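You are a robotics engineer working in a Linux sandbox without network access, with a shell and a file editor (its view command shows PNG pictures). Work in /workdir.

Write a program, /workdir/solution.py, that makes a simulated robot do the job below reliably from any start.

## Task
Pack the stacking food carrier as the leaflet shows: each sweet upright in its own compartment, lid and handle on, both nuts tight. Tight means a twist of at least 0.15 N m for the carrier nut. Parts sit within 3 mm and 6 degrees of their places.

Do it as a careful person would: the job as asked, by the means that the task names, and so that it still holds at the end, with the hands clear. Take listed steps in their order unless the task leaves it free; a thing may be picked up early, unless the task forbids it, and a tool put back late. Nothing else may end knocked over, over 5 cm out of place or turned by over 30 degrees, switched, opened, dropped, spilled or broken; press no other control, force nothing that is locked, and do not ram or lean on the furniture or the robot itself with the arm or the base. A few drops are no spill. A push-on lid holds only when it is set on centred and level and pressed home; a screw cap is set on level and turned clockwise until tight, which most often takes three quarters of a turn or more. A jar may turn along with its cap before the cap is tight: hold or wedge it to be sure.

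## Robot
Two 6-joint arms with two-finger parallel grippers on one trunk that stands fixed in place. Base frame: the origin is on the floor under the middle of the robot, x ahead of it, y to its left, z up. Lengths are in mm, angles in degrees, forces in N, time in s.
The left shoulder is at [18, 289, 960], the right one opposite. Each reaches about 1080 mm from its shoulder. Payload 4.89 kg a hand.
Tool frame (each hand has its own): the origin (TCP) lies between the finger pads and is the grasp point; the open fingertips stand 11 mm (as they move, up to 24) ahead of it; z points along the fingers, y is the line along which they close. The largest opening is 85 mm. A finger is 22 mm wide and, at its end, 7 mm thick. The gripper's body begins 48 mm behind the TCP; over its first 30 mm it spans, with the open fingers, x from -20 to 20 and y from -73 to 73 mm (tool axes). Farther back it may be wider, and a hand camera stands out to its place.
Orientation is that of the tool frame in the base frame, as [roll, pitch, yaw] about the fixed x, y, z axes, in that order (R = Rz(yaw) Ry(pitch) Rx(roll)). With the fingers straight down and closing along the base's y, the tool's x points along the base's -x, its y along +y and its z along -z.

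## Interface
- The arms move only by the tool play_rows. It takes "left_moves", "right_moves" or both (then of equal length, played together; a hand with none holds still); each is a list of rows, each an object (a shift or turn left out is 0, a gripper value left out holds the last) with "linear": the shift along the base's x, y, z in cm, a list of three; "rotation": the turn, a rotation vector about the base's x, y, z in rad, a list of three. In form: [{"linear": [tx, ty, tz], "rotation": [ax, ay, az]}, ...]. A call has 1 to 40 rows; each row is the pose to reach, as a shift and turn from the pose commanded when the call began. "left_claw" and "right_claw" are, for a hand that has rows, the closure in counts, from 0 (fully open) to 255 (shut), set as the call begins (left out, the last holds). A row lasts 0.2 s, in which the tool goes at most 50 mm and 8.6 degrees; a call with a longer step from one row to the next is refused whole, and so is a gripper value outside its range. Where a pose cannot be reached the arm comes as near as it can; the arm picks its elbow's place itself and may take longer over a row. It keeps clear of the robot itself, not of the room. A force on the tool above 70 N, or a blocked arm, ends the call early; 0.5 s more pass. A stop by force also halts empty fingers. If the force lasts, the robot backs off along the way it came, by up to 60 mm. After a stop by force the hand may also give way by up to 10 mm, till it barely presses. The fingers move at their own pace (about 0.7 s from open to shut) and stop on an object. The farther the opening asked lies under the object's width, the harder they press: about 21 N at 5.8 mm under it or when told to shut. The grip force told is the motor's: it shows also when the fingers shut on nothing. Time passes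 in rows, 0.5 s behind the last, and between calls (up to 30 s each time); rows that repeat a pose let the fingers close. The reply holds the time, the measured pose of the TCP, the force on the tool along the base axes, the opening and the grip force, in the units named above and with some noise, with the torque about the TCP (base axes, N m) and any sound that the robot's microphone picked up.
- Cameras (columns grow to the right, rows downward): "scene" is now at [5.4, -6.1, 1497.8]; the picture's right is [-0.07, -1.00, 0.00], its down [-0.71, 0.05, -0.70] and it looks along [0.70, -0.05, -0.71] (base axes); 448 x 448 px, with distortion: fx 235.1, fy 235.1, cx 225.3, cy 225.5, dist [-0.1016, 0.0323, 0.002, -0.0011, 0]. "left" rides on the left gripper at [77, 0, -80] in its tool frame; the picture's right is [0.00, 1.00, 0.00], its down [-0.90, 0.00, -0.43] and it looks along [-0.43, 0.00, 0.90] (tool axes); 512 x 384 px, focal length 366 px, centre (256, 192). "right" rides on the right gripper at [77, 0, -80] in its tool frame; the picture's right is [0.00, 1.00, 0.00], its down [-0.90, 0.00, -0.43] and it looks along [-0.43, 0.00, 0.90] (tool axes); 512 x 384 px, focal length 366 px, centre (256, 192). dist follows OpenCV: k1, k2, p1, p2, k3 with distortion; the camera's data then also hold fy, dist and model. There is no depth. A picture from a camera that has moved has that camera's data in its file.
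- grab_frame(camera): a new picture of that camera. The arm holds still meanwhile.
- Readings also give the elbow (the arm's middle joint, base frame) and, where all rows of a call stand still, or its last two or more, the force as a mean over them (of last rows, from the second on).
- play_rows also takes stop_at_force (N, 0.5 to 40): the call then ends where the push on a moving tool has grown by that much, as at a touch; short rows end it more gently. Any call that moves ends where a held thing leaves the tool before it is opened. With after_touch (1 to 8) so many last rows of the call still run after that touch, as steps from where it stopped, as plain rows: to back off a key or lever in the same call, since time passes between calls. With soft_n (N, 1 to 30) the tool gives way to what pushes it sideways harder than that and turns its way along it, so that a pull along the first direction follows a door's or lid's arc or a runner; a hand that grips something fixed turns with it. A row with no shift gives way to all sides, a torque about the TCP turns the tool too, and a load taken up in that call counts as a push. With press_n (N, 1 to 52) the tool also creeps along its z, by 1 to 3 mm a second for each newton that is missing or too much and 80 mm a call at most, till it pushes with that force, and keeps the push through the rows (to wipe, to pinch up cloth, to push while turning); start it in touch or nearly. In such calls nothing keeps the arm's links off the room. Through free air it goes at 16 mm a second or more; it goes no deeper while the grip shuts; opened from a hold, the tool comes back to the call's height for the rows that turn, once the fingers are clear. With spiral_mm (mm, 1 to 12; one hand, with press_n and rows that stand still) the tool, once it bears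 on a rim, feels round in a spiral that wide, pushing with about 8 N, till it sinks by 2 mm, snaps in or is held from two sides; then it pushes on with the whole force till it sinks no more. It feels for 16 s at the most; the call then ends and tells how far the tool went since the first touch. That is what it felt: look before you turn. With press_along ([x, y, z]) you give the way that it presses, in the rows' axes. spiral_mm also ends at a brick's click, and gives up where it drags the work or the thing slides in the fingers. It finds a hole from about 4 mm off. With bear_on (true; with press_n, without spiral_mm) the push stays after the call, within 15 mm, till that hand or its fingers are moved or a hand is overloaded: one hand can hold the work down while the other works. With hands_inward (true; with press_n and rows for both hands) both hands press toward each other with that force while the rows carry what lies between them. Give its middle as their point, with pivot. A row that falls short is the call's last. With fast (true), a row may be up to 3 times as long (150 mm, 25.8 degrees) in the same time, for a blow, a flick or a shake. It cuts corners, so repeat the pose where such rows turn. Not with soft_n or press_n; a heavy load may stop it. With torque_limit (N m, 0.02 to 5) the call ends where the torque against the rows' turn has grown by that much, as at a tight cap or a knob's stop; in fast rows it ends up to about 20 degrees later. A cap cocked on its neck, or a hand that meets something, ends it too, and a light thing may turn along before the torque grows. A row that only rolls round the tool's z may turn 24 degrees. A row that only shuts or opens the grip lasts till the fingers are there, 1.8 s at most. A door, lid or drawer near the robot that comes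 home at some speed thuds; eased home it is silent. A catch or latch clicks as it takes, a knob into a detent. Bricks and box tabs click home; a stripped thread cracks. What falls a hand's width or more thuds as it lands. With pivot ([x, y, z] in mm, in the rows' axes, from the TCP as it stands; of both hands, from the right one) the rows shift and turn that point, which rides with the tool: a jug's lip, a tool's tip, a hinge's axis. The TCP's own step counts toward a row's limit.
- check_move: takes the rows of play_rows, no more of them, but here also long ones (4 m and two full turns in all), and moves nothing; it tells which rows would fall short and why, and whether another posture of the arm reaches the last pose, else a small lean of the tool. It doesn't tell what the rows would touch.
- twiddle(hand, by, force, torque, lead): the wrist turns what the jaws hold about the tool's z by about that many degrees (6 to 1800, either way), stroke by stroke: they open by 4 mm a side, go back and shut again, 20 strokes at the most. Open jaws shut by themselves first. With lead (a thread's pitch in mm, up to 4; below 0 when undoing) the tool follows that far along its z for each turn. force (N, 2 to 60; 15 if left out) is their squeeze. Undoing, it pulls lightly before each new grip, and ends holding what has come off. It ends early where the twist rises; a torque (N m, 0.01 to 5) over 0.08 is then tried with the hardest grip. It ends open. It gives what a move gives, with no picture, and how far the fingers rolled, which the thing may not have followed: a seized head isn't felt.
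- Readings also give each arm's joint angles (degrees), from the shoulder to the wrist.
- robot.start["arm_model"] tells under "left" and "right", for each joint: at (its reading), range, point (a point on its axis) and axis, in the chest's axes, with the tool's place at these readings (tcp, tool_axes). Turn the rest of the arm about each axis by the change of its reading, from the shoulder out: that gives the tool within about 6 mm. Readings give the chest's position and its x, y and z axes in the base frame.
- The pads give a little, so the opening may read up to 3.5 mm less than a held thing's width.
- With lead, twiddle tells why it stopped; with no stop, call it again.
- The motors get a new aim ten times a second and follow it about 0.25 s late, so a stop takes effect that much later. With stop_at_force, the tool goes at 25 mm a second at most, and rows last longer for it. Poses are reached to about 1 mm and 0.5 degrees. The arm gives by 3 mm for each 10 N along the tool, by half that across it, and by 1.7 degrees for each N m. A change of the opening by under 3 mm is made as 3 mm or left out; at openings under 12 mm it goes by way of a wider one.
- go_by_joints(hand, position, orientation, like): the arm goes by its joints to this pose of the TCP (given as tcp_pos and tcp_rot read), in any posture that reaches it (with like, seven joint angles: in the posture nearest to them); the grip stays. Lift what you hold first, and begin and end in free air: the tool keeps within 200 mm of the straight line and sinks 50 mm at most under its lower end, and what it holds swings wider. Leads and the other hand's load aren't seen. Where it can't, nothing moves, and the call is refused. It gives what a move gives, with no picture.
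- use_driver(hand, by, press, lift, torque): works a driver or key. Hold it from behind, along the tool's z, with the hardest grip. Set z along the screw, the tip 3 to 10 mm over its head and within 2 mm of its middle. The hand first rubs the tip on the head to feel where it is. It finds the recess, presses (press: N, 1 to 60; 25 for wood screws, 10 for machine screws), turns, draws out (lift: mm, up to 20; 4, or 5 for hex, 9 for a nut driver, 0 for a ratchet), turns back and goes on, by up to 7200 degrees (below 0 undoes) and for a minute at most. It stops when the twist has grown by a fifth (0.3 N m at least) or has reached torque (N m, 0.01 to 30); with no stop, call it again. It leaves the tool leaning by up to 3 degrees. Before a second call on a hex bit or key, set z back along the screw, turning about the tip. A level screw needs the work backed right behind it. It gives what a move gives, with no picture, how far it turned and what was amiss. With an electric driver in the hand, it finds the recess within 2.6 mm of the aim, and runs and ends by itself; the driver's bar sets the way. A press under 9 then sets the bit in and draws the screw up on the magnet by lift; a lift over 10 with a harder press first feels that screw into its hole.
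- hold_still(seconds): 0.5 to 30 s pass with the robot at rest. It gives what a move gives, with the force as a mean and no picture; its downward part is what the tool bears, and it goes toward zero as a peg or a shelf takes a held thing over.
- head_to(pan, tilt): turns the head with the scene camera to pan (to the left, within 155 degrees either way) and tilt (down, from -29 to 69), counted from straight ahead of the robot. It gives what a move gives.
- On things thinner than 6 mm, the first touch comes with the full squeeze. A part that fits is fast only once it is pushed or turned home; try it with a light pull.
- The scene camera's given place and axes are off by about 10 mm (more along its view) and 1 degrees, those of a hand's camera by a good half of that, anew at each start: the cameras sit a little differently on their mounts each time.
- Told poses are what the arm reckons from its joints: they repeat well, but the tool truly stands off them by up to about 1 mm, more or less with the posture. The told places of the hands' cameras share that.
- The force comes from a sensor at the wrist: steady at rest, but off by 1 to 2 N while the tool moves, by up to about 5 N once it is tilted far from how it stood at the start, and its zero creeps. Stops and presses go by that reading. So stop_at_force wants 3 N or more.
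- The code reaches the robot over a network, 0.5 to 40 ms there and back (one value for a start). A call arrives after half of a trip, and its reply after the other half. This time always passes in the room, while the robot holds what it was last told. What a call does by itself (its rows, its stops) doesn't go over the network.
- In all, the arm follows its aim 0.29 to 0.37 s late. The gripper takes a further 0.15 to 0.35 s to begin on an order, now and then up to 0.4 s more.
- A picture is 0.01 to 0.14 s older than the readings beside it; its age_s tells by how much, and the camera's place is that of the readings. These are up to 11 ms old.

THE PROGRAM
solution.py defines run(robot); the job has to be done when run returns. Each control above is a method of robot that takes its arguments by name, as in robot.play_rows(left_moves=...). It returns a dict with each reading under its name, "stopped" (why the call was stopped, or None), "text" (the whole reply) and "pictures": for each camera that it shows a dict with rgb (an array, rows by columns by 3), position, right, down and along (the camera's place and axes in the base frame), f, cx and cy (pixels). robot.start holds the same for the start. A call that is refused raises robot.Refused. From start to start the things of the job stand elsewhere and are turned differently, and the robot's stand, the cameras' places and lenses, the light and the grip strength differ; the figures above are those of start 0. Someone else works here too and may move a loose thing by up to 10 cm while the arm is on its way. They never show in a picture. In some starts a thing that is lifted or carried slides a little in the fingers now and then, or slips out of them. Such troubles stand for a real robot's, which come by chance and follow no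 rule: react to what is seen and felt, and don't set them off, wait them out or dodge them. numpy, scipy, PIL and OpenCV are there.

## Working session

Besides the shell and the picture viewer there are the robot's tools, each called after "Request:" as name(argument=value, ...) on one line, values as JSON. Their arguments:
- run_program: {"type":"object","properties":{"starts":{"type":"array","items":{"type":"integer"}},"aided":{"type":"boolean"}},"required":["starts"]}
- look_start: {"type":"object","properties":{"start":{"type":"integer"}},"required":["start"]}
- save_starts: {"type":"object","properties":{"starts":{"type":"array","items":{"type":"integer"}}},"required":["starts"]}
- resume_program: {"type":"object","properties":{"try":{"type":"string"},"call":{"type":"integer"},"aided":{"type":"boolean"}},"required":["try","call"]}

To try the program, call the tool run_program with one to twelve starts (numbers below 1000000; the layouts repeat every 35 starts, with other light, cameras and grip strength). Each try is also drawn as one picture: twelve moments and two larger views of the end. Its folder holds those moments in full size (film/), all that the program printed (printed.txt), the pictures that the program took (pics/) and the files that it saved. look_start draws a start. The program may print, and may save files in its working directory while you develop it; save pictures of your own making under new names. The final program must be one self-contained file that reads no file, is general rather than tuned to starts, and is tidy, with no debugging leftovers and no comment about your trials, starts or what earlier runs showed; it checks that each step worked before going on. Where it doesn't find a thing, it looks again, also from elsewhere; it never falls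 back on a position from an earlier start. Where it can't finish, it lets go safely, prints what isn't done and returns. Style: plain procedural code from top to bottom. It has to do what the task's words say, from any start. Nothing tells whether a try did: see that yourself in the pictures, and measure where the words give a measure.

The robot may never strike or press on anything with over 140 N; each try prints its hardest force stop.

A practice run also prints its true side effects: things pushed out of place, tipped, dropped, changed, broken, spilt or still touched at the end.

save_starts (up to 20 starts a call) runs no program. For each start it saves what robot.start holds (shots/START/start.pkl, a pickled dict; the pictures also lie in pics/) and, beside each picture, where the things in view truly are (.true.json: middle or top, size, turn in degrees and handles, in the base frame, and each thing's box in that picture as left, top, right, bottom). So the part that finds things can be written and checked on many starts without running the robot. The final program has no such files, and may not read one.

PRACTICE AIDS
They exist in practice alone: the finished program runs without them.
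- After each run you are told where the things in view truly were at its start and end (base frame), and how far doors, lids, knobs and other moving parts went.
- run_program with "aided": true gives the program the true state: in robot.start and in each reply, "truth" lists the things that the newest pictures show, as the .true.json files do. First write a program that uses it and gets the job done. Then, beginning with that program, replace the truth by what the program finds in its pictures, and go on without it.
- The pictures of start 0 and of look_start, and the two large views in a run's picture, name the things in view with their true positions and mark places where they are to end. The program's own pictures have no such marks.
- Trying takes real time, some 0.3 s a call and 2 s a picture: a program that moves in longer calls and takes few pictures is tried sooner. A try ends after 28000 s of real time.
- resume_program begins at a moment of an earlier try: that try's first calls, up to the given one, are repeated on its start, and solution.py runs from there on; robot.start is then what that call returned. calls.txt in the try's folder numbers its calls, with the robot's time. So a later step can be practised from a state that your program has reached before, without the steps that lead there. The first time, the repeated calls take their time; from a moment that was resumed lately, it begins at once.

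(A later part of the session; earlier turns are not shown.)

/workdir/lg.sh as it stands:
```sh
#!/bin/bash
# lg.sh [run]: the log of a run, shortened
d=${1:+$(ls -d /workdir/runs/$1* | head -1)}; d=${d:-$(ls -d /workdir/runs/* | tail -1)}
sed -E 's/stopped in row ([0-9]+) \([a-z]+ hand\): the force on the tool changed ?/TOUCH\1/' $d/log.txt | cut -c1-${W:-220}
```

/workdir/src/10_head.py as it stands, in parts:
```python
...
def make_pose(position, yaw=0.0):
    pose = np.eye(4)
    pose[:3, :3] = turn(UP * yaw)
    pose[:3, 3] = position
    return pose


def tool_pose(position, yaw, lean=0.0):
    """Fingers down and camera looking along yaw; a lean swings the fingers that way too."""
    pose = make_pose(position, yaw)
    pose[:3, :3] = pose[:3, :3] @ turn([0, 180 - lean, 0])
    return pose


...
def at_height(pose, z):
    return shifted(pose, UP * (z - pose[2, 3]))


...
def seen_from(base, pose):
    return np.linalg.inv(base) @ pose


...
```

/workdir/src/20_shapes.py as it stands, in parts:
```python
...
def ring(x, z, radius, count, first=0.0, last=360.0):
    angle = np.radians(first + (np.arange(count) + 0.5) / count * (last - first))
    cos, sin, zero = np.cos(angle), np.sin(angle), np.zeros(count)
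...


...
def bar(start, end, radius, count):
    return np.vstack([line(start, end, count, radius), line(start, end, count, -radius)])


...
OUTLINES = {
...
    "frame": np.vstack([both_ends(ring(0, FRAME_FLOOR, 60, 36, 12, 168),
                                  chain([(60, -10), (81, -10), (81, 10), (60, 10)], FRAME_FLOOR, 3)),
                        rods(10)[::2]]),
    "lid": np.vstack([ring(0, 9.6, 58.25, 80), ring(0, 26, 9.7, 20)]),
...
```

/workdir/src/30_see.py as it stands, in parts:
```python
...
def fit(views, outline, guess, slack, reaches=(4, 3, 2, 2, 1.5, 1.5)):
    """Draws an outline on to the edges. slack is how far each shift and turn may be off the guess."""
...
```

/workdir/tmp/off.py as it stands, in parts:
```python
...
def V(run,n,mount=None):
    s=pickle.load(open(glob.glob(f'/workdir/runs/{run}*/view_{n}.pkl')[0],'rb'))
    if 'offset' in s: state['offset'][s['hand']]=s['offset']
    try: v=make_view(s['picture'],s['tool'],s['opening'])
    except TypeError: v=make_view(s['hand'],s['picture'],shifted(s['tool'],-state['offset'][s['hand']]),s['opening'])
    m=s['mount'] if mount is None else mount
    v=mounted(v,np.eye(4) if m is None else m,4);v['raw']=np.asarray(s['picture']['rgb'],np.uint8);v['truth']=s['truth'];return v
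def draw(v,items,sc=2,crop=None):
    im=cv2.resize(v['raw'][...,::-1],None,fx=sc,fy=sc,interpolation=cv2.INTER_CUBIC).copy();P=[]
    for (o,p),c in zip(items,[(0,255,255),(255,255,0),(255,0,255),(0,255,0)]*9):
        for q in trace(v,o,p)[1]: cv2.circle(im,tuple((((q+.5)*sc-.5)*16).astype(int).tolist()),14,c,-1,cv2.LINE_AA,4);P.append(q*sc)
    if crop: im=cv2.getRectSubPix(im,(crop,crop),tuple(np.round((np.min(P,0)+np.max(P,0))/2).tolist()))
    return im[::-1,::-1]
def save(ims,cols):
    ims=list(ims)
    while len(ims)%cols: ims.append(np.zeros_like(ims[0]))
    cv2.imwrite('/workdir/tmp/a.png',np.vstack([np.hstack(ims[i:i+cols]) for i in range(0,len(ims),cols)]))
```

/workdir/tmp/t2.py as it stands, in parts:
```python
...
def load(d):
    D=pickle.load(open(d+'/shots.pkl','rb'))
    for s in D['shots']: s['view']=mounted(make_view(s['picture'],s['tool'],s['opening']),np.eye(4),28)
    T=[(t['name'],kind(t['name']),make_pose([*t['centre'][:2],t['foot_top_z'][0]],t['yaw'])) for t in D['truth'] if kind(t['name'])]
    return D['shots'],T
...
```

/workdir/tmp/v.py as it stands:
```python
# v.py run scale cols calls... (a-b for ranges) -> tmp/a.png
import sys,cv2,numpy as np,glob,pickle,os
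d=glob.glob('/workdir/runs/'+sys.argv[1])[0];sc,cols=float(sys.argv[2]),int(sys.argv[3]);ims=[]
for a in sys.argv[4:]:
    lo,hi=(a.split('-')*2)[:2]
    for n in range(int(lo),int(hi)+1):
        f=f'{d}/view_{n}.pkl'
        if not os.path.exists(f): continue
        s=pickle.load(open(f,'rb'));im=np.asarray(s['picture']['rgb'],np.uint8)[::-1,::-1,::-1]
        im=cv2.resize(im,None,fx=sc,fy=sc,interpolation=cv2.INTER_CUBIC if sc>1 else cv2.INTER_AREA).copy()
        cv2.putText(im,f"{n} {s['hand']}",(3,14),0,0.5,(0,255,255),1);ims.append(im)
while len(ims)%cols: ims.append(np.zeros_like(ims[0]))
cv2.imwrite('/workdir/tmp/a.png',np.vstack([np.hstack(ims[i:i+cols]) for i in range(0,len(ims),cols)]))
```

View /workdir/tmp/a.png

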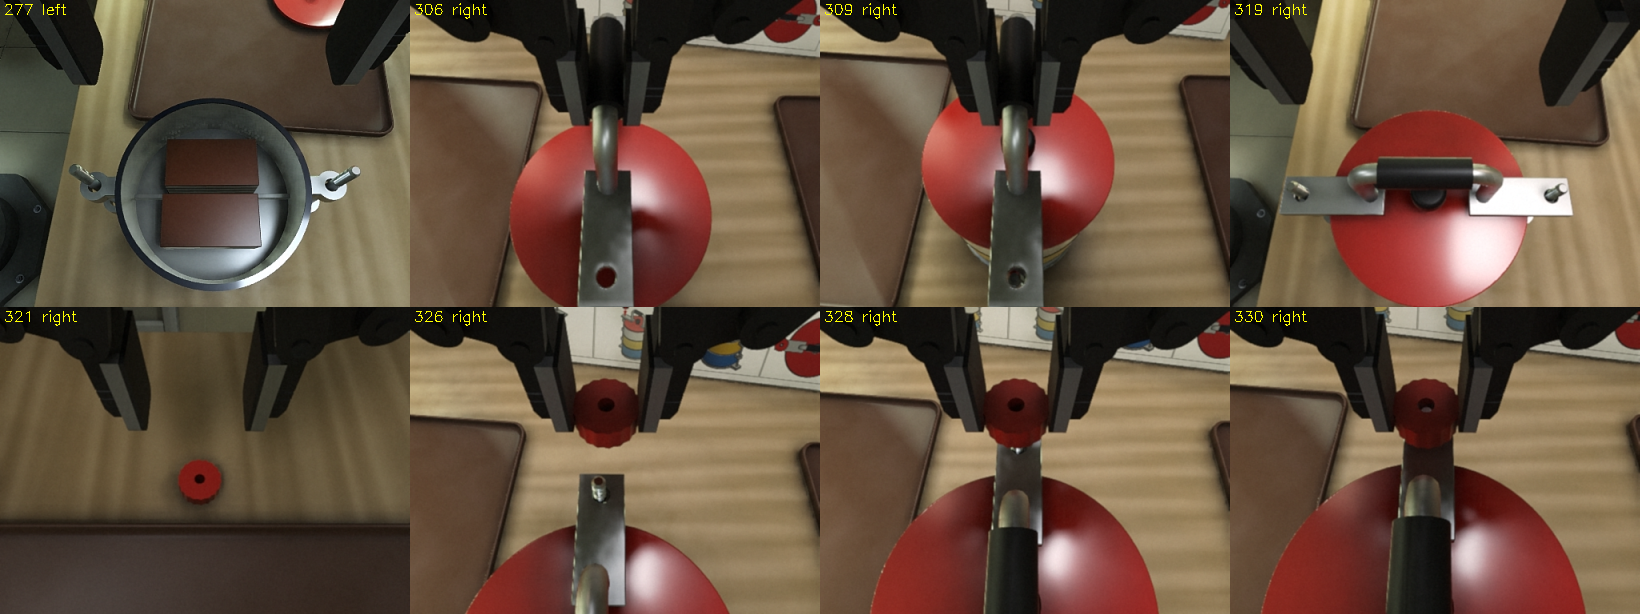

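Request:
resume_program(try="011_start0", call=241, aided=true)

```text
start 0: the program ran to its end; ended at 820 s after 174 calls; force stops 0; side effects: none; picture: runs/017_start0/film.png
truly, at the start (base frame, mm): carrier frame middle [865.0, -50.0, 803.0], turned -179.0 degrees; blue carrier tin middle [747.0, 167.0, 746.0], turned -48.0 degrees; yellow carrier tin middle [754.0, 299.0, 746.0], turned -48.0 degrees; white carrier tin middle [890.0, 159.0, 746.0], turned -48.0 degrees; carrier lid middle [898.0, 291.0, 738.0], turned -93.0 degrees; carrier handle middle [916.0, -311.0, 751.0], turned -90.0 degrees; green jelly mould middle [693.0, -247.0, 738.0], turned -90.0 degrees; green jelly mould middle [693.0, -313.0, 738.0], turned -90.0 degrees; green jelly mould middle [693.0, -379.0, 738.0], turned -90.0 degrees; green jelly mould middle [693.0, -445.0, 738.0], turned -90.0 degrees; pink jelly mould middle [761.0, -247.0, 738.0], turned -90.0 degrees; pink jelly mould middle [774.0, -309.0, 738.0], turned 83.0 degrees; pink jelly mould middle [761.0, -379.0, 738.0], turned -90.0 degrees; pink jelly mould middle [861.0, -507.0, 734.0], turned 95.0 degrees; layer cake middle [838.0, -261.0, 737.0], turned -90.0 degrees; layer cake middle [833.0, -374.0, 737.0], turned 37.0 degrees
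truly, at the end (base frame, mm): carrier frame middle [732.0, -1.0, 803.0], turned 178.0 degrees; blue carrier tin middle [732.0, -2.0, 750.0], turned -2.0 degrees; yellow carrier tin middle [732.0, -2.0, 794.0], turned -1.0 degrees; white carrier tin middle [733.0, -2.0, 838.0], turned -1.0 degrees; carrier lid middle [733.0, -2.0, 868.0], turned -124.0 degrees; carrier handle middle [734.0, 1.0, 892.0], turned -2.0 degrees; brown sweets tray middle [798.0, -346.0, 726.0], turned -90.0 degrees; carrier leaflet middle [1141.0, -94.0, 853.0], turned -97.0 degrees; brown tin tray middle [822.0, 229.0, 726.0], turned -93.0 degrees
sim 820 real 498 calls 415
```

```bash
cd /workdir && W=330 ./lg.sh | grep -vE "checkpoint|plan|take" | tail -n +19
```

```text
[303 609] in hand [ 0.21  0.16 -0.14] [-0.74 -0.27  0.03] 0.53
[305 611] over (-0.1 -0.6 0.8 y0.2 t0.2)
[307 613] entry None (-0.3 -0.5 12.6 y0.2 t0.2) [-0.7  0.2 -0.3]
[308 614] down None (-0.3 -0.6 5.7 y0.2 t0.2) [-0.6  0.4  0.1]
[309 617] seat TOUCH9(-0.7 -0.5 0.1 y0.2 t0.4) [-0.9  0.5  1.4]
[316 628] carrier right lid (762.9 -9.2 854.4 y1.8 t0.0) frame (762.1 -8.2 720.0 y1.2 t0.0) 0.73 0.66
[321 640] grip 26.0 20.8 (790.5 -509.6 751.7 y-89.8 t0.3)
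[323 645] in hand [-0.62  0.21 -0.05] [ 0.01 -0.09 -0.  ] 0.81
[324 646] over (0.5 -0.1 -0.2 y0.0 t0.1)
[326 648] entry TOUCH5(0.4 0.1 16.6 y0.0 t0.2) [-0.8  0.6  1.5]
[328 650] push TOUCH4[([763.0, -9.0, 803.0], -179.0, 0), ([832.0, -7.0, 892.0], -85.0, 0)] (831.7 -6.7 917.2 y1.4 t0.3) [-0.7  0.4  1.5] [-0.05 -0.09 -0.02] 26.0 21.0
[330 652] first None [([763.0, -9.0, 803.0], -179.0, 0), ([831.0, -7.0, 892.0], 126.0, 0)] (831.4 -7.0 917.2 y-148.2 t0.5) [-0.6  0.6  0.8] [-0.09 -0.08 -0.03] 26.0 20.8
[333 658] grip (831.5 -7.0 917.1 y151.8 t0.4) [-0.9  0.2  0.4] [-0.02 -0.12 -0.01] 23.2 0.1
[335 661] stroke None [([763.0, -9.0, 803.0], -179.0, 0), ([1039.0, 58.0, 727.0], -31.0, 0)] (831.7 -6.6 915.7 y-148.5 t0.3) [-0.4  0.6  0.6] [-0.09 -0.06  0.  ] 23.2 0.0
[338 668] grip (831.7 -6.4 916.0 y151.7 t0.4) [-0.3  0.5  0.8] [-0.05 -0.06 -0.02] 23.2 0.2
[340 671] stroke None [([763.0, -9.0, 803.0], -179.0, 0), ([1039.0, 58.0, 727.0], -31.0, 0)] (831.8 -6.8 914.7 y-148.6 t0.8) [-0.5  0.4  0.7] [-0.05 -0.08  0.  ] 23.2 0.1
[343 677] grip (831.6 -6.9 914.8 y151.8 t0.5) [-0.6  0.6  0.4] [-0.07 -0.09 -0.01] 23.2 0.0
[345 680] stroke None [([763.0, -9.0, 803.0], -179.0, 0), ([1039.0, 58.0, 727.0], -31.0, 0)] (831.7 -7.1 913.7 y-148.7 t0.6) [-0.6  0.5  0.6] [-0.07 -0.08 -0.01] 23.2 0.1
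[348 686] grip (831.7 -7.0 913.8 y151.8 t0.7) [-0.8  0.4  0.7] [-0.05 -0.11 -0.02] 23.2 0.0
[350 690] stroke None [([763.0, -9.0, 803.0], -179.0, 0), ([1039.0, 58.0, 727.0], -31.0, 0)] (831.9 -6.7 912.7 y-148.7 t0.6) [-0.5  0.1  0.4] [-0.03 -0.05 -0.03] 23.2 0.1
[353 696] grip (831.8 -6.9 912.8 y151.7 t0.4) [-0.9  0.5  0.6] [-0.06 -0.11 -0.01] 23.2 0.1
[355 699] stroke None [([763.0, -9.0, 803.0], -179.0, 0), ([1039.0, 58.0, 727.0], -31.0, 0)] (831.5 -6.2 912.2 y-148.7 t0.4) [-0.5  0.3  0.9] [-0.01 -0.08 -0.02] 23.2 0.0
[358 705] grip (831.4 -6.4 911.6 y151.7 t0.4) [-0.5  0.3  0.8] [-0.04 -0.07 -0.02] 23.2 0.0
[360 709] stroke None [([763.0, -9.0, 803.0], -179.0, 0), ([1039.0, 58.0, 727.0], -31.0, 0)] (831.8 -6.4 911.2 y-148.7 t0.5) [-0.9  0.   0.7] [ 0.02 -0.13 -0.02] 23.2 0.0
[363 715] grip (831.9 -6.8 910.8 y151.8 t0.4) [-0.9  0.3  0.4] [-0.04 -0.12 -0.04] 23.2 0.1
[365 718] stroke None [([763.0, -9.0, 803.0], -179.0, 0), ([1039.0, 58.0, 727.0], -31.0, 0)] (831.5 -6.4 910.7 y-148.5 t0.5) [-0.7  0.2  0.7] [-0.03 -0.06 -0.02] 23.2 0.0
[368 724] grip (831.8 -6.4 910.1 y151.6 t0.7) [-0.7  0.5  0.6] [-0.07 -0.09 -0.01] 23.2 0.1
[370 728] stroke None [([763.0, -9.0, 803.0], -179.0, 0), ([1039.0, 58.0, 727.0], -31.0, 0)] (831.7 -6.5 908.6 y-148.5 t0.4) [-0.8  0.3  0.4] [-0.03 -0.1  -0.02] 23.2 0.1
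[373 733] grip (831.5 -7.0 908.7 y151.6 t0.8) [-0.6  0.3  0.9] [-0.04 -0.08 -0.03] 23.2 0.1
[375 737] stroke None [([763.0, -9.0, 803.0], -179.0, 0), ([1039.0, 58.0, 727.0], -31.0, 0)] (831.9 -6.6 908.2 y-148.5 t0.4) [-1.1  0.3  1.1] [-0.04 -0.15 -0.02] 23.2 0.1
[378 743] grip (831.8 -6.6 908.0 y151.4 t0.5) [-0.3  0.   0.7] [ 0.01 -0.04 -0.02] 23.2 0.1
[380 746] stroke None [([763.0, -9.0, 803.0], -179.0, 0), ([1039.0, 58.0, 727.0], -31.0, 0)] (831.6 -6.5 906.5 y-148.7 t0.4) [-0.9  0.5  1.1] [-0.09 -0.11 -0.02] 23.2 0.1
[383 749] tight None [([763.0, -8.0, 803.0], -178.0, 0), ([1039.0, 58.0, 727.0], -31.0, 0)] (831.7 -6.7 906.6 y-156.0 t0.5) [0.4 2.7 1.1] [-0.02 -0.09 -0.02] 5.6 19.5
[385 750] tight None [([763.0, -9.0, 803.0], -180.0, 0), ([1039.0, 58.0, 727.0], -31.0, 0)] (832.5 -9.3 906.5 y-156.1 t0.9) [-1.9  2.7  1.1] [-0.01 -0.06 -0.03] 5.6 19.6
[387 752] tight None [([764.0, -10.0, 803.0], 180.0, 0), ([1039.0, 58.0, 727.0], -31.0, 0)] (833.1 -10.9 906.6 y-156.6 t1.0) [-2.   3.1  0.7] [-0.07 -0.07 -0.04] 5.6 19.8
[393 763] carrier right lid (764.2 -10.1 854.5 y1.8 t0.0) frame (763.7 -9.6 720.0 y1.1 t0.0) 0.72 0.43
[398 774] grip 26.0 21.2 (942.3 -509.5 750.9 y-60.2 t0.2)
[400 779] in hand [-0.61  0.23 -0.05] [-0.   -0.13 -0.  ] 0.74
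[401 780] over (-0.1 -0.4 -0.5 y0.0 t0.5)
[403 783] entry None (0.6 0.0 6.3 y0.0 t0.5) [-1.3  0.3  0.7]
[405 784] push None [([752.0, -2.0, 803.0], 164.0, 0), ([692.0, -11.0, 876.0], -2.0, 1), ([1039.0, 58.0, 727.0], -31.0, 0)] (691.6 -10.6 900.0 y0.9 t0.5) [-0.8 -0.2  1. ] [ 0.03 -0.11 -0.02] 26.0 21.1
[406 784] STOP the grip shut on nothing
[407 805] tw ['time: 804.9', 'heard: thud, thud', 'fingers rolled: 130.0', 'strokes: 2', 'stopped: the grip shut on nothing'] [([732.0, -1.0, 803.0], 178.0, 0), ([1039.0, 58.0, 727.0], -31.0, 0)] (691.5 -10.9 897.4 y51.0 t0.5) [-1.4  0.2  0.5] [-0.1  -0.08 -0.02] 0.0 11.4
```

```bash
cd /workdir && python tmp/v.py 017_start0 0.8 4 323 325 328 393 400 402 405 412; python - <<'E'
import pickle
for n in (393,395,400,402,405):
    s=pickle.load(open(f'/workdir/runs/017_start0/view_{n}.pkl','rb'));print(n,[(t['centre'],t['yaw']) for t in s['truth'] if 'frame' in t['name']])
E
```

```text
393 [([764.0, -10.0, 803.0], 179.0)]
395 [([764.0, -10.0, 803.0], 179.0)]
400 [([752.0, -2.0, 803.0], 164.0)]
402 [([752.0, -2.0, 803.0], 164.0)]
405 [([752.0, -2.0, 803.0], 164.0)]
```

View /workdir/tmp/a.png

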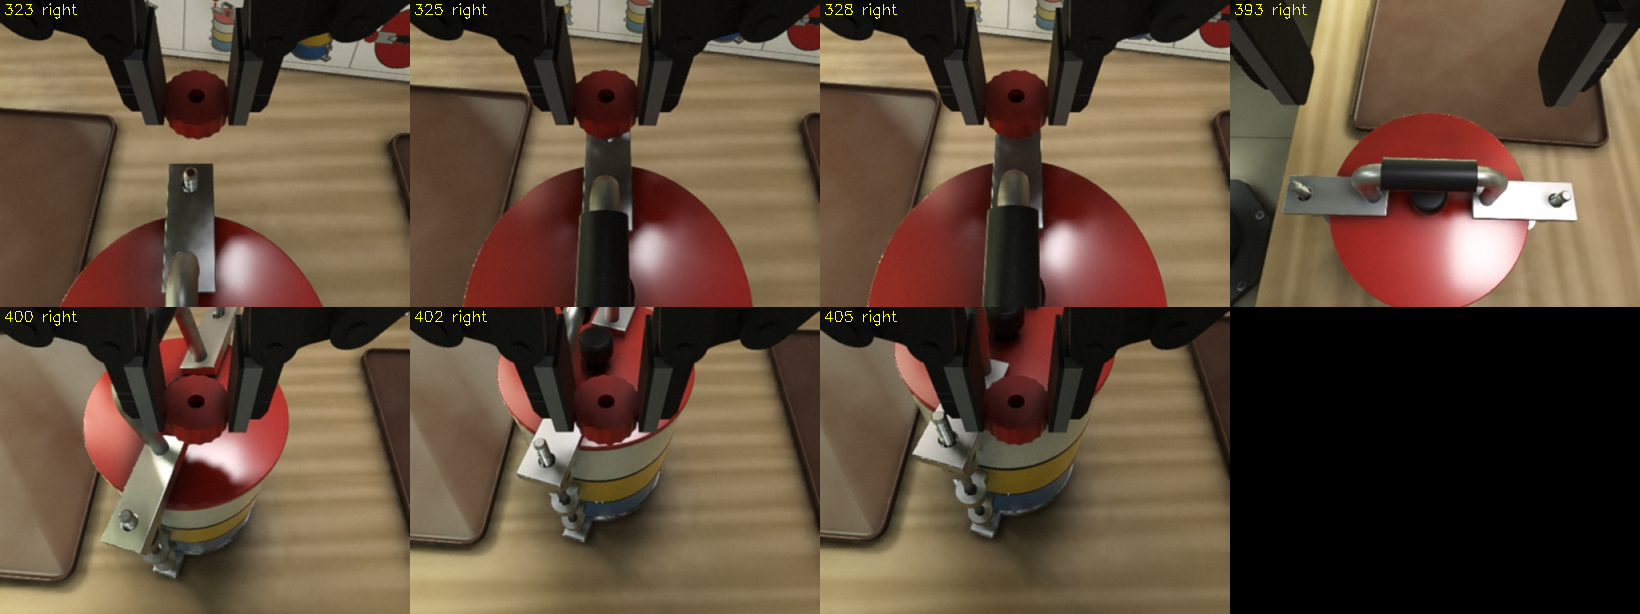

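```bash
cd /workdir && ls runs/017_start0/view_* | sed 's/.*view_//;s/.pkl//' | sort -n | tr '\n' ' '; cat > tmp/t5.py <<'E'
exec(open('/workdir/tmp/off.py').read())
F=make_pose([762.9,-8.8,720],1.25);ims=[]
for n in(294,296,314,316,323):
    v=V('017',n)
    for s in((0,180) if n<320 else (0,)):
        o=np.vstack([bar((71,0,152),(71,0,165),2.9,4),ring(71,166,2.4,8)])
        ims.append(draw(v,[(o,F@make_pose([0,0,0],s))],6,320))
save(ims,5)
E
OMP_NUM_THREADS=1 python tmp/t5.py
```

```text
244 246 251 256 260 262 267 271 276 278 280 285 289 294 296 298 303 306 310 314 316 318 323 325 328 330 335 340 345 350 355 360 365 370 375 380 383 385 387 391 393 395 400 402 405 407 411 413 415 
```

View /workdir/tmp/a.png

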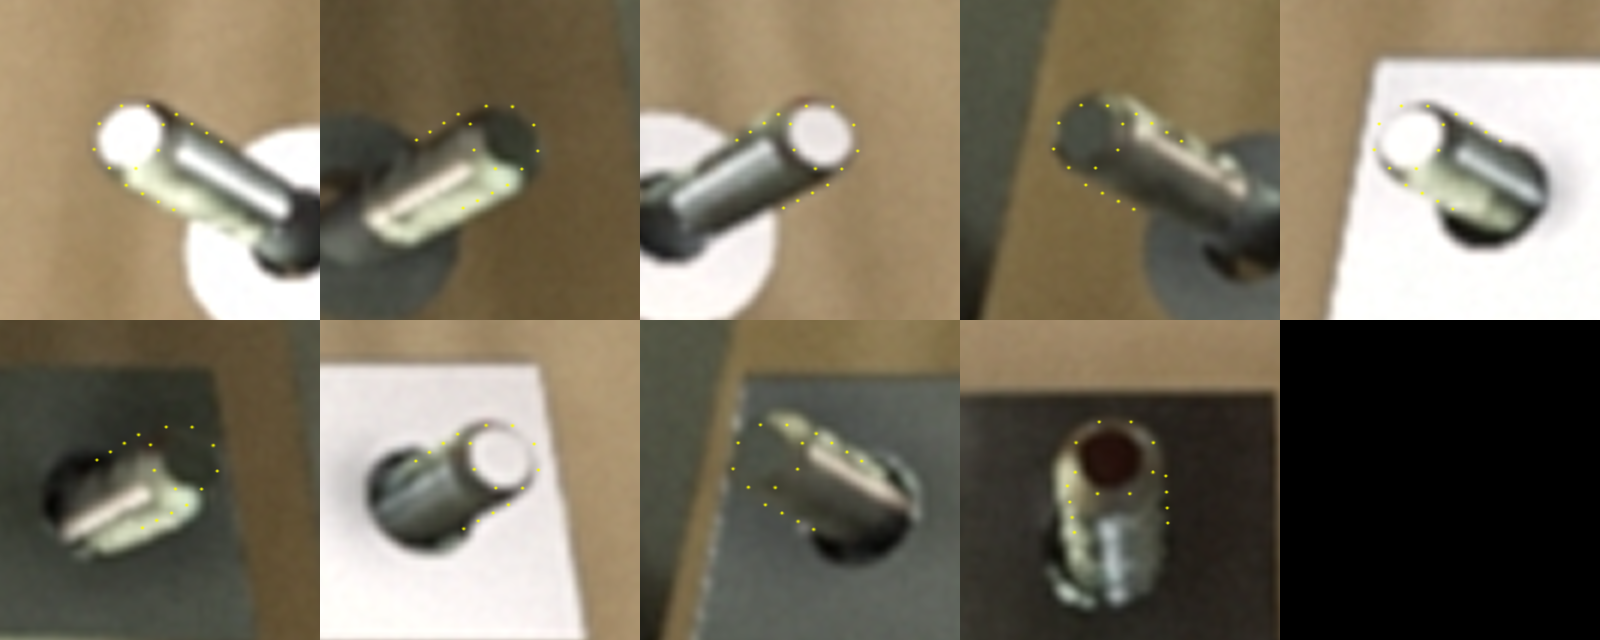

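```bash
cd /workdir && ./lg.sh 017 | grep -A1 "take right nut"; ./lg.sh 016 | grep -A1 "take right nut"; cat > tmp/t5.py <<'E'
exec(open('/workdir/tmp/off.py').read())
ims=[]
for r,a,b,g,p in(('017',318,323,tool_pose([790.5,-509.6,751.7],-89.8),[791.5,-510,720]),('016',321,326,tool_pose([792.4,-510.6,751.7],-90.2),[791.5,-510,720]),('017',395,400,tool_pose([942.3,-509.5,750.9],-60.2),[942.3,-509.5,720])):
    v,w=V(r,a),V(r,b);w={**w,'camera':g@seen_from(w['tool'],w['camera'])}
    print([t for t in v['truth'] if 'nut' in t['name']][:1])
    for nm,o in(('all',OUTLINES['nut']),('hole',ring(0,13,3.05,16))):
        P=fit([v],o,make_pose(p),[9,9,0,0,0,0]);Q=fit([w],o,at_height(make_pose(g[:3,3]),720),[9,9,0,0,0,0],(6,5,4,3,2,2));print(nm,seen_from(g,P)[:3,3],seen_from(g,Q)[:3,3])
        if nm=='all': ims+=[draw(v,[(o,P)],4,400),draw(w,[(o,Q)],4,400)]
save(ims[:4],4)
E
OMP_NUM_THREADS=1 python tmp/t5.py
```

```text
[318 635] take right nut (791.5 -510.3 720.0 y0.0 t0.0) (791.5 -510.3 720.0 y0.0 t0.0) 0.97
[321 640] grip 26.0 20.8 (790.5 -509.6 751.7 y-89.8 t0.3)
--
[395 770] take right nut (942.7 -510.7 720.0 y0.0 t0.0) (943.0 -510.2 720.0 y0.0 t0.0) 0.96
[398 774] grip 26.0 21.2 (942.3 -509.5 750.9 y-60.2 t0.2)
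[321 637] take right nut (791.5 -510.3 720.0 y0.0 t0.0) (791.8 -510.5 720.0 y0.0 t0.0) 0.96
[324 642] grip 26.0 21.1 (792.4 -510.6 751.7 y-90.2 t0.2)
[{'name': 'carrier nut', 'centre': [792.0, -510.0, 727.0], 'size': [26.0, 26.0, 14.0], 'yaw': -176.0, 'tilt': 0, 'foot_top_z': [720.0, 734.0]}]
all [-0.66  1.03 31.7 ] [-1.47  0.26 31.7 ]
hole [-0.73  1.03 31.7 ] [-1.5   0.26 31.7 ]
[{'name': 'carrier nut', 'centre': [792.0, -510.0, 727.0], 'size': [26.0, 26.0, 14.0], 'yaw': -176.0, 'tilt': 0, 'foot_top_z': [720.0, 734.0]}]
all [ 0.09 -0.56 31.7 ] [-0.45  0.09 31.7 ]
hole [ 0.05 -0.57 31.7 ] [-0.45  0.07 31.7 ]
[{'name': 'carrier nut', 'centre': [943.0, -510.0, 727.0], 'size': [26.0, 26.0, 14.0], 'yaw': -63.0, 'tilt': 0, 'foot_top_z': [720.0, 734.0]}]
all [-1.01  0.28 30.9 ] [-1.78  0.29 30.9 ]
hole [-1.08  0.29 30.9 ] [-1.72  0.34 30.9 ]
```

View /workdir/tmp/a.png

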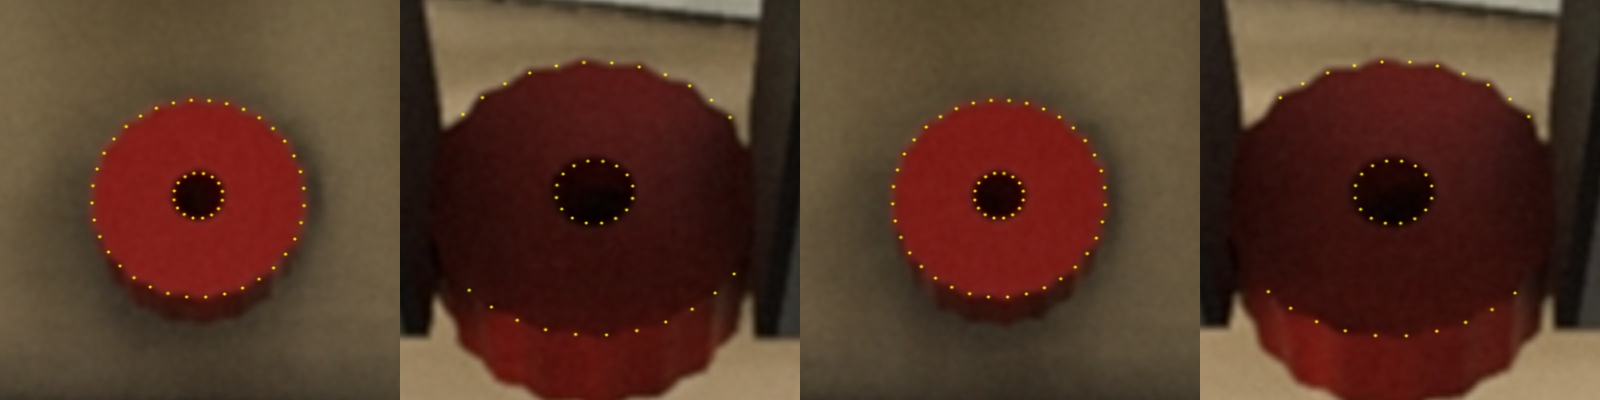

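```bash
cd /workdir && ls && cat mk.sh lg.sh && cat src/10_head.py src/20_shapes.py
```

```text
__pycache__
lg.sh
mk.sh
pics
runs
shots
solution.py
src
start0
tmp
#!/bin/bash
# mk.sh [state.pkl] [extra.py]: the program with the development aids
cd /workdir
{ cat src/*.py; [ -n "$2" ] && cat $2; cat tmp/dev.py; echo "RESUME = '${1:+/workdir/$1}'"; } > solution.py
python -m py_compile solution.py
#!/bin/bash
# lg.sh [run]: the log of a run, shortened
d=${1:+$(ls -d /workdir/runs/$1* | head -1)}; d=${d:-$(ls -d /workdir/runs/* | tail -1)}
sed -E 's/stopped in row ([0-9]+) \([a-z]+ hand\): the force on the tool changed ?/TOUCH\1/' $d/log.txt | cut -c1-${W:-220}
"""Packs the stacking food carrier in the order of its leaflet.

Lengths are in mm and angles in degrees. A pose is a 4 x 4 matrix in the base
frame; the origin of a thing lies under its middle, at its foot.
"""
import cv2
import numpy as np
from scipy.optimize import least_squares
from scipy.spatial.transform import Rotation

HANDS = ("left", "right")
UP = np.array([0.0, 0.0, 1.0])

# The robot.
CAMERA_AT = np.array([77.0, 0.0, -80.0])
CLEAR_SIGHT = np.array([-0.33, 0.0, 0.944])
WRIST_BACK, WRIST_LINK, WRIST_SIDE, ARM_LENGTH = 242.0, 100.0, 134.0, 815.0

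# The parts. Each hand's readings are offset so that the table, as that hand sees it, lies at this height.
TABLE, TRAY_FLOOR = 720.0, 4.0
ROD_X, ROD_TOP, FRAME_FLOOR = 71.0, 166.0, 6.0
TIN_HEIGHT, TIN_WALL, TIN_FLOOR, LUG_TOP, LUG_BOTTOM = 44.0, 55.2, 3.8, 39.0, 31.0
PLATE_TOP, BAR_HEIGHT, NUT_HEIGHT = 5.0, 47.5, 13.0
TIN_SEAT, TIER, LID_SEAT, HANDLE_SEAT = 8.4, 44.0, 38.0, 144.0

state = {}


# ---------------------------------------------------------------- poses

def turn(vector):
    return Rotation.from_rotvec(np.array(vector, float), degrees=True).as_matrix()


def turn_between(start, end):
    return Rotation.from_matrix(end[:3, :3] @ start[:3, :3].T).as_rotvec(degrees=True)


def make_pose(position, yaw=0.0):
    pose = np.eye(4)
    pose[:3, :3] = turn(UP * yaw)
    pose[:3, 3] = position
    return pose


def tool_pose(position, yaw, lean=0.0):
    """Fingers down and camera looking along yaw; a lean swings the fingers that way too."""
    pose = make_pose(position, yaw)
    pose[:3, :3] = pose[:3, :3] @ turn([0, 180 - lean, 0])
    return pose


def shifted(pose, shift):
    return make_pose(shift) @ pose


def at_height(pose, z):
    return shifted(pose, UP * (z - pose[2, 3]))


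def apply(pose, points):
    return np.asarray(points, float) @ pose[:3, :3].T + pose[:3, 3]


def seen_from(base, pose):
    return np.linalg.inv(base) @ pose


def wrap(angle, period=360.0):
    return (angle + period / 2) % period - period / 2


def heading(yaw):
    return turn(UP * yaw)[:, 0]


def bearing(vector):
    return np.degrees(np.arctan2(vector[1], vector[0]))


def yaw_of(pose):
    return wrap(bearing(pose[:3, 1]) - 90)


def tilt_of(pose):
    return np.degrees(np.arccos(np.clip(pose[2, 2], -1, 1)))


def apart(one, other):
    return np.linalg.norm(one[:2, 3] - other[:2, 3])


# ---------------------------------------------------------------- shapes
# An outline has one row for each point of an edge: its place, the direction of the edge,
# the signed radius if it is the flank of a round bar, and the side that it shows from, if only from one.

def ring(x, z, radius, count, first=0.0, last=360.0):
    angle = np.radians(first + (np.arange(count) + 0.5) / count * (last - first))
    cos, sin, zero = np.cos(angle), np.sin(angle), np.zeros(count)
    return np.column_stack([x + radius * cos, radius * sin, zero + z, -sin, cos] + [zero] * 5)


def line(start, end, count, radius=0.0, side=(0, 0, 0)):
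    span = np.subtract(end, start)
    points = start + np.outer(np.arange(1, count + 1) / (count + 1), span)
    return np.column_stack([points, np.tile([*(span / np.linalg.norm(span)), radius, *side], (count, 1))])


def bar(start, end, radius, count):
    return np.vstack([line(start, end, count, radius), line(start, end, count, -radius)])


def chain(corners, z, spacing):
    return np.vstack([line((*a, z), (*b, z), int(np.linalg.norm(np.subtract(a, b)) / spacing))
                      for a, b in zip(corners, corners[1:])])


def moved(outline, pose):
    axes = pose[:3, :3].T
    return np.hstack([apply(pose, outline[:, :3]), outline[:, 3:6] @ axes, outline[:, 6:7], outline[:, 7:] @ axes])


def both_ends(*edges):
    half = np.vstack(edges)
    return np.vstack([half, moved(half, make_pose([0, 0, 0], 180))])


def block(xs, ys, zs):
    return np.array([[x, y, z] for x in xs for y in ys for z in zs], float)


def drum(x, radius, bottom, top):
    return np.vstack([ring(x, z, radius, 24)[:, :3] for z in (bottom, top)])


def rods(bottom):
    count = int(min((ROD_TOP - bottom) / 1.5, 30))
    return both_ends(bar((ROD_X, 0, bottom), (ROD_X, 0, ROD_TOP - 1), 2.9, count))


HAND_BLOCKS = [block((-18, 18), (-70, 70), (-48, -100)), block((-56, 38), (-38, 38), (-82, -240)),
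               block((38, 98), (-18, 18), (-80, -116))]
LUGS = both_ends(ring(ROD_X, LUG_TOP, 9, 20, -130, 130), ring(ROD_X, LUG_TOP, 3.85, 14))
OUTLINES = {
    "tin": np.vstack([ring(0, TIN_HEIGHT, 57.2, 70), ring(0, TIN_HEIGHT, 53.7, 70), LUGS]),
    "frame": np.vstack([both_ends(ring(0, FRAME_FLOOR, 60, 36, 12, 168),
                                  chain([(60, -10), (81, -10), (81, 10), (60, 10)], FRAME_FLOOR, 3)),
                        rods(10)[::2]]),
    "lid": np.vstack([ring(0, 9.6, 58.25, 80), ring(0, 26, 9.7, 20)]),
    "handle": np.vstack([both_ends(chain([(25, -11), (82, -11), (82, 11), (25, 11), (25, -11)], PLATE_TOP, 3),
                                   ring(ROD_X, PLATE_TOP, 3.85, 14), bar((32, 0, 8), (32, 0, 36), 4.2, 6)),
                         bar((-20, 0, BAR_HEIGHT), (20, 0, BAR_HEIGHT), 7, 10)]),
    "jelly": np.vstack([ring(0, 28, 5.05, 30), ring(0, 23.7, 17.3, 30)]),
    "cake": both_ends(line((-30, 16, 25), (30, 16, 25), 24, side=(0, -1, 0)), line((30, -16, 25), (30, 16, 25), 13, side=(-1, 0, 0)),
                      line((-30, 16, 21.4), (30, 16, 21.4), 24, side=(0, 1, 0)), line((30, -16, 21.4), (30, 16, 21.4), 13, side=(1, 0, 0))),
    "nut": np.vstack([ring(0, NUT_HEIGHT, 13.2, 36), ring(0, NUT_HEIGHT, 3.05, 16)]),
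    "tray": both_ends(chain([(-130, -149), (130, -149)], 11, 6), chain([(136.5, -142), (136.5, 142)], 11, 6)),
}
SOLIDS = {kind: outline[:, :3] for kind, outline in OUTLINES.items()}
SOLIDS["tin"] = np.vstack([SOLIDS["tin"], drum(0, 54, 15, 30)])
HULLS = {"tin": [drum(0, 58, 0, TIN_HEIGHT), drum(ROD_X, 9, LUG_BOTTOM, LUG_TOP), drum(-ROD_X, 9, LUG_BOTTOM, LUG_TOP)],
         "lid": [drum(0, 58.5, 5, 10)], "jelly": [drum(0, 18, 0, 28)], "nut": [drum(0, 13.2, 0, NUT_HEIGHT)],
         "handle": [block((-82, 82), (-11, 11), (0, PLATE_TOP)), block((-36, 36), (-7, 7), (0, 55))],
         "cake": [block((-30, 30), (-16, 16), (0, 25))]}
ROUND = ("lid", "jelly", "nut")
RADIUS = {"tin": 57, "frame": 60, "lid": 58, "handle": 11, "jelly": 18, "cake": 16, "nut": 13, "tray": 137}

# Each part's kind, number and colour: the limits of its hue and of its saturation.
PARTS = {"tray": ("tray", 2, None),
         "blue tin": ("tin", 1, (190, 240, 0.3, 1)),
         "yellow tin": ("tin", 1, (35, 65, 0.5, 1)),
         "lid": ("lid", 1, (348, 375, 0.3, 1)),
         "white tin": ("tin", 1, (0, 360, 0, 0.3)),
         "frame": ("frame", 1, None),
         "handle": ("handle", 1, None),
         "green jelly": ("jelly", 4, (105, 170, 0.2, 1)),
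         "pink jelly": ("jelly", 4, (310, 354, 0.12, 0.7)),
         "nut": ("nut", 2, (350, 372, 0.5, 1)),
         "cake": ("cake", 2, (5, 28, 0.1, 1))}

# For each kind the openings to come down on it, to grip it and to let it go, and its width in the grip.
OPENINGS = {"tin": (24, 0, 14, 3), "frame": (34, 0, 30, 6), "lid": (44, 0, 34, 20), "handle": (40, 0, 30, 14),
            "jelly": (50, 30, 39, 35.5), "cake": (74, 55.5, 64, 56), "nut": (38, 0, 34, 26)}

# The ways to hold each kind: a cost, and the tool's pose in the thing's frame.
GRIPS = {
    "tin": [(abs(angle - 70) / 20, tool_pose(TIN_WALL * heading(side * angle) + UP * 48, side * (angle + 90)))
            for side in (1, -1) for angle in (70, 80)],
    "frame": [(abs(lean) / 20, tool_pose([ROD_X, 0, 150], yaw, lean)) for yaw in (90, -90) for lean in (0, 10, 20, 30)],
    "lid": [(lean / 10, tool_pose([0, 0, 39 + lean / 5], 0, lean)) for lean in (0, 10, 20)],
    "handle": [(abs(lean) / 10, tool_pose([-9 - lean / 4, 0, 60], 0, lean)) for lean in (0, 10, -10, 20)],
    "jelly": [(abs(lean) / 40 + abs(x) / 10, tool_pose([x - lean / 4, 0, 37], 0, lean))
              for lean in (0, 10, -10, 20) for x in (0, 2, -2)],
    "cake": [(abs(y) / 10 + lean / 10, tool_pose([0, y - lean / 4, 27], 90, lean)) for y in (0, 3, -3) for lean in (0, 10)],
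    "nut": [((6 - depth) / 2 + lean, tool_pose([-lean / 3, 0, NUT_HEIGHT + 24.2 - depth], 0, lean))
            for depth in (6, 4) for lean in (0, 15)],
}
```

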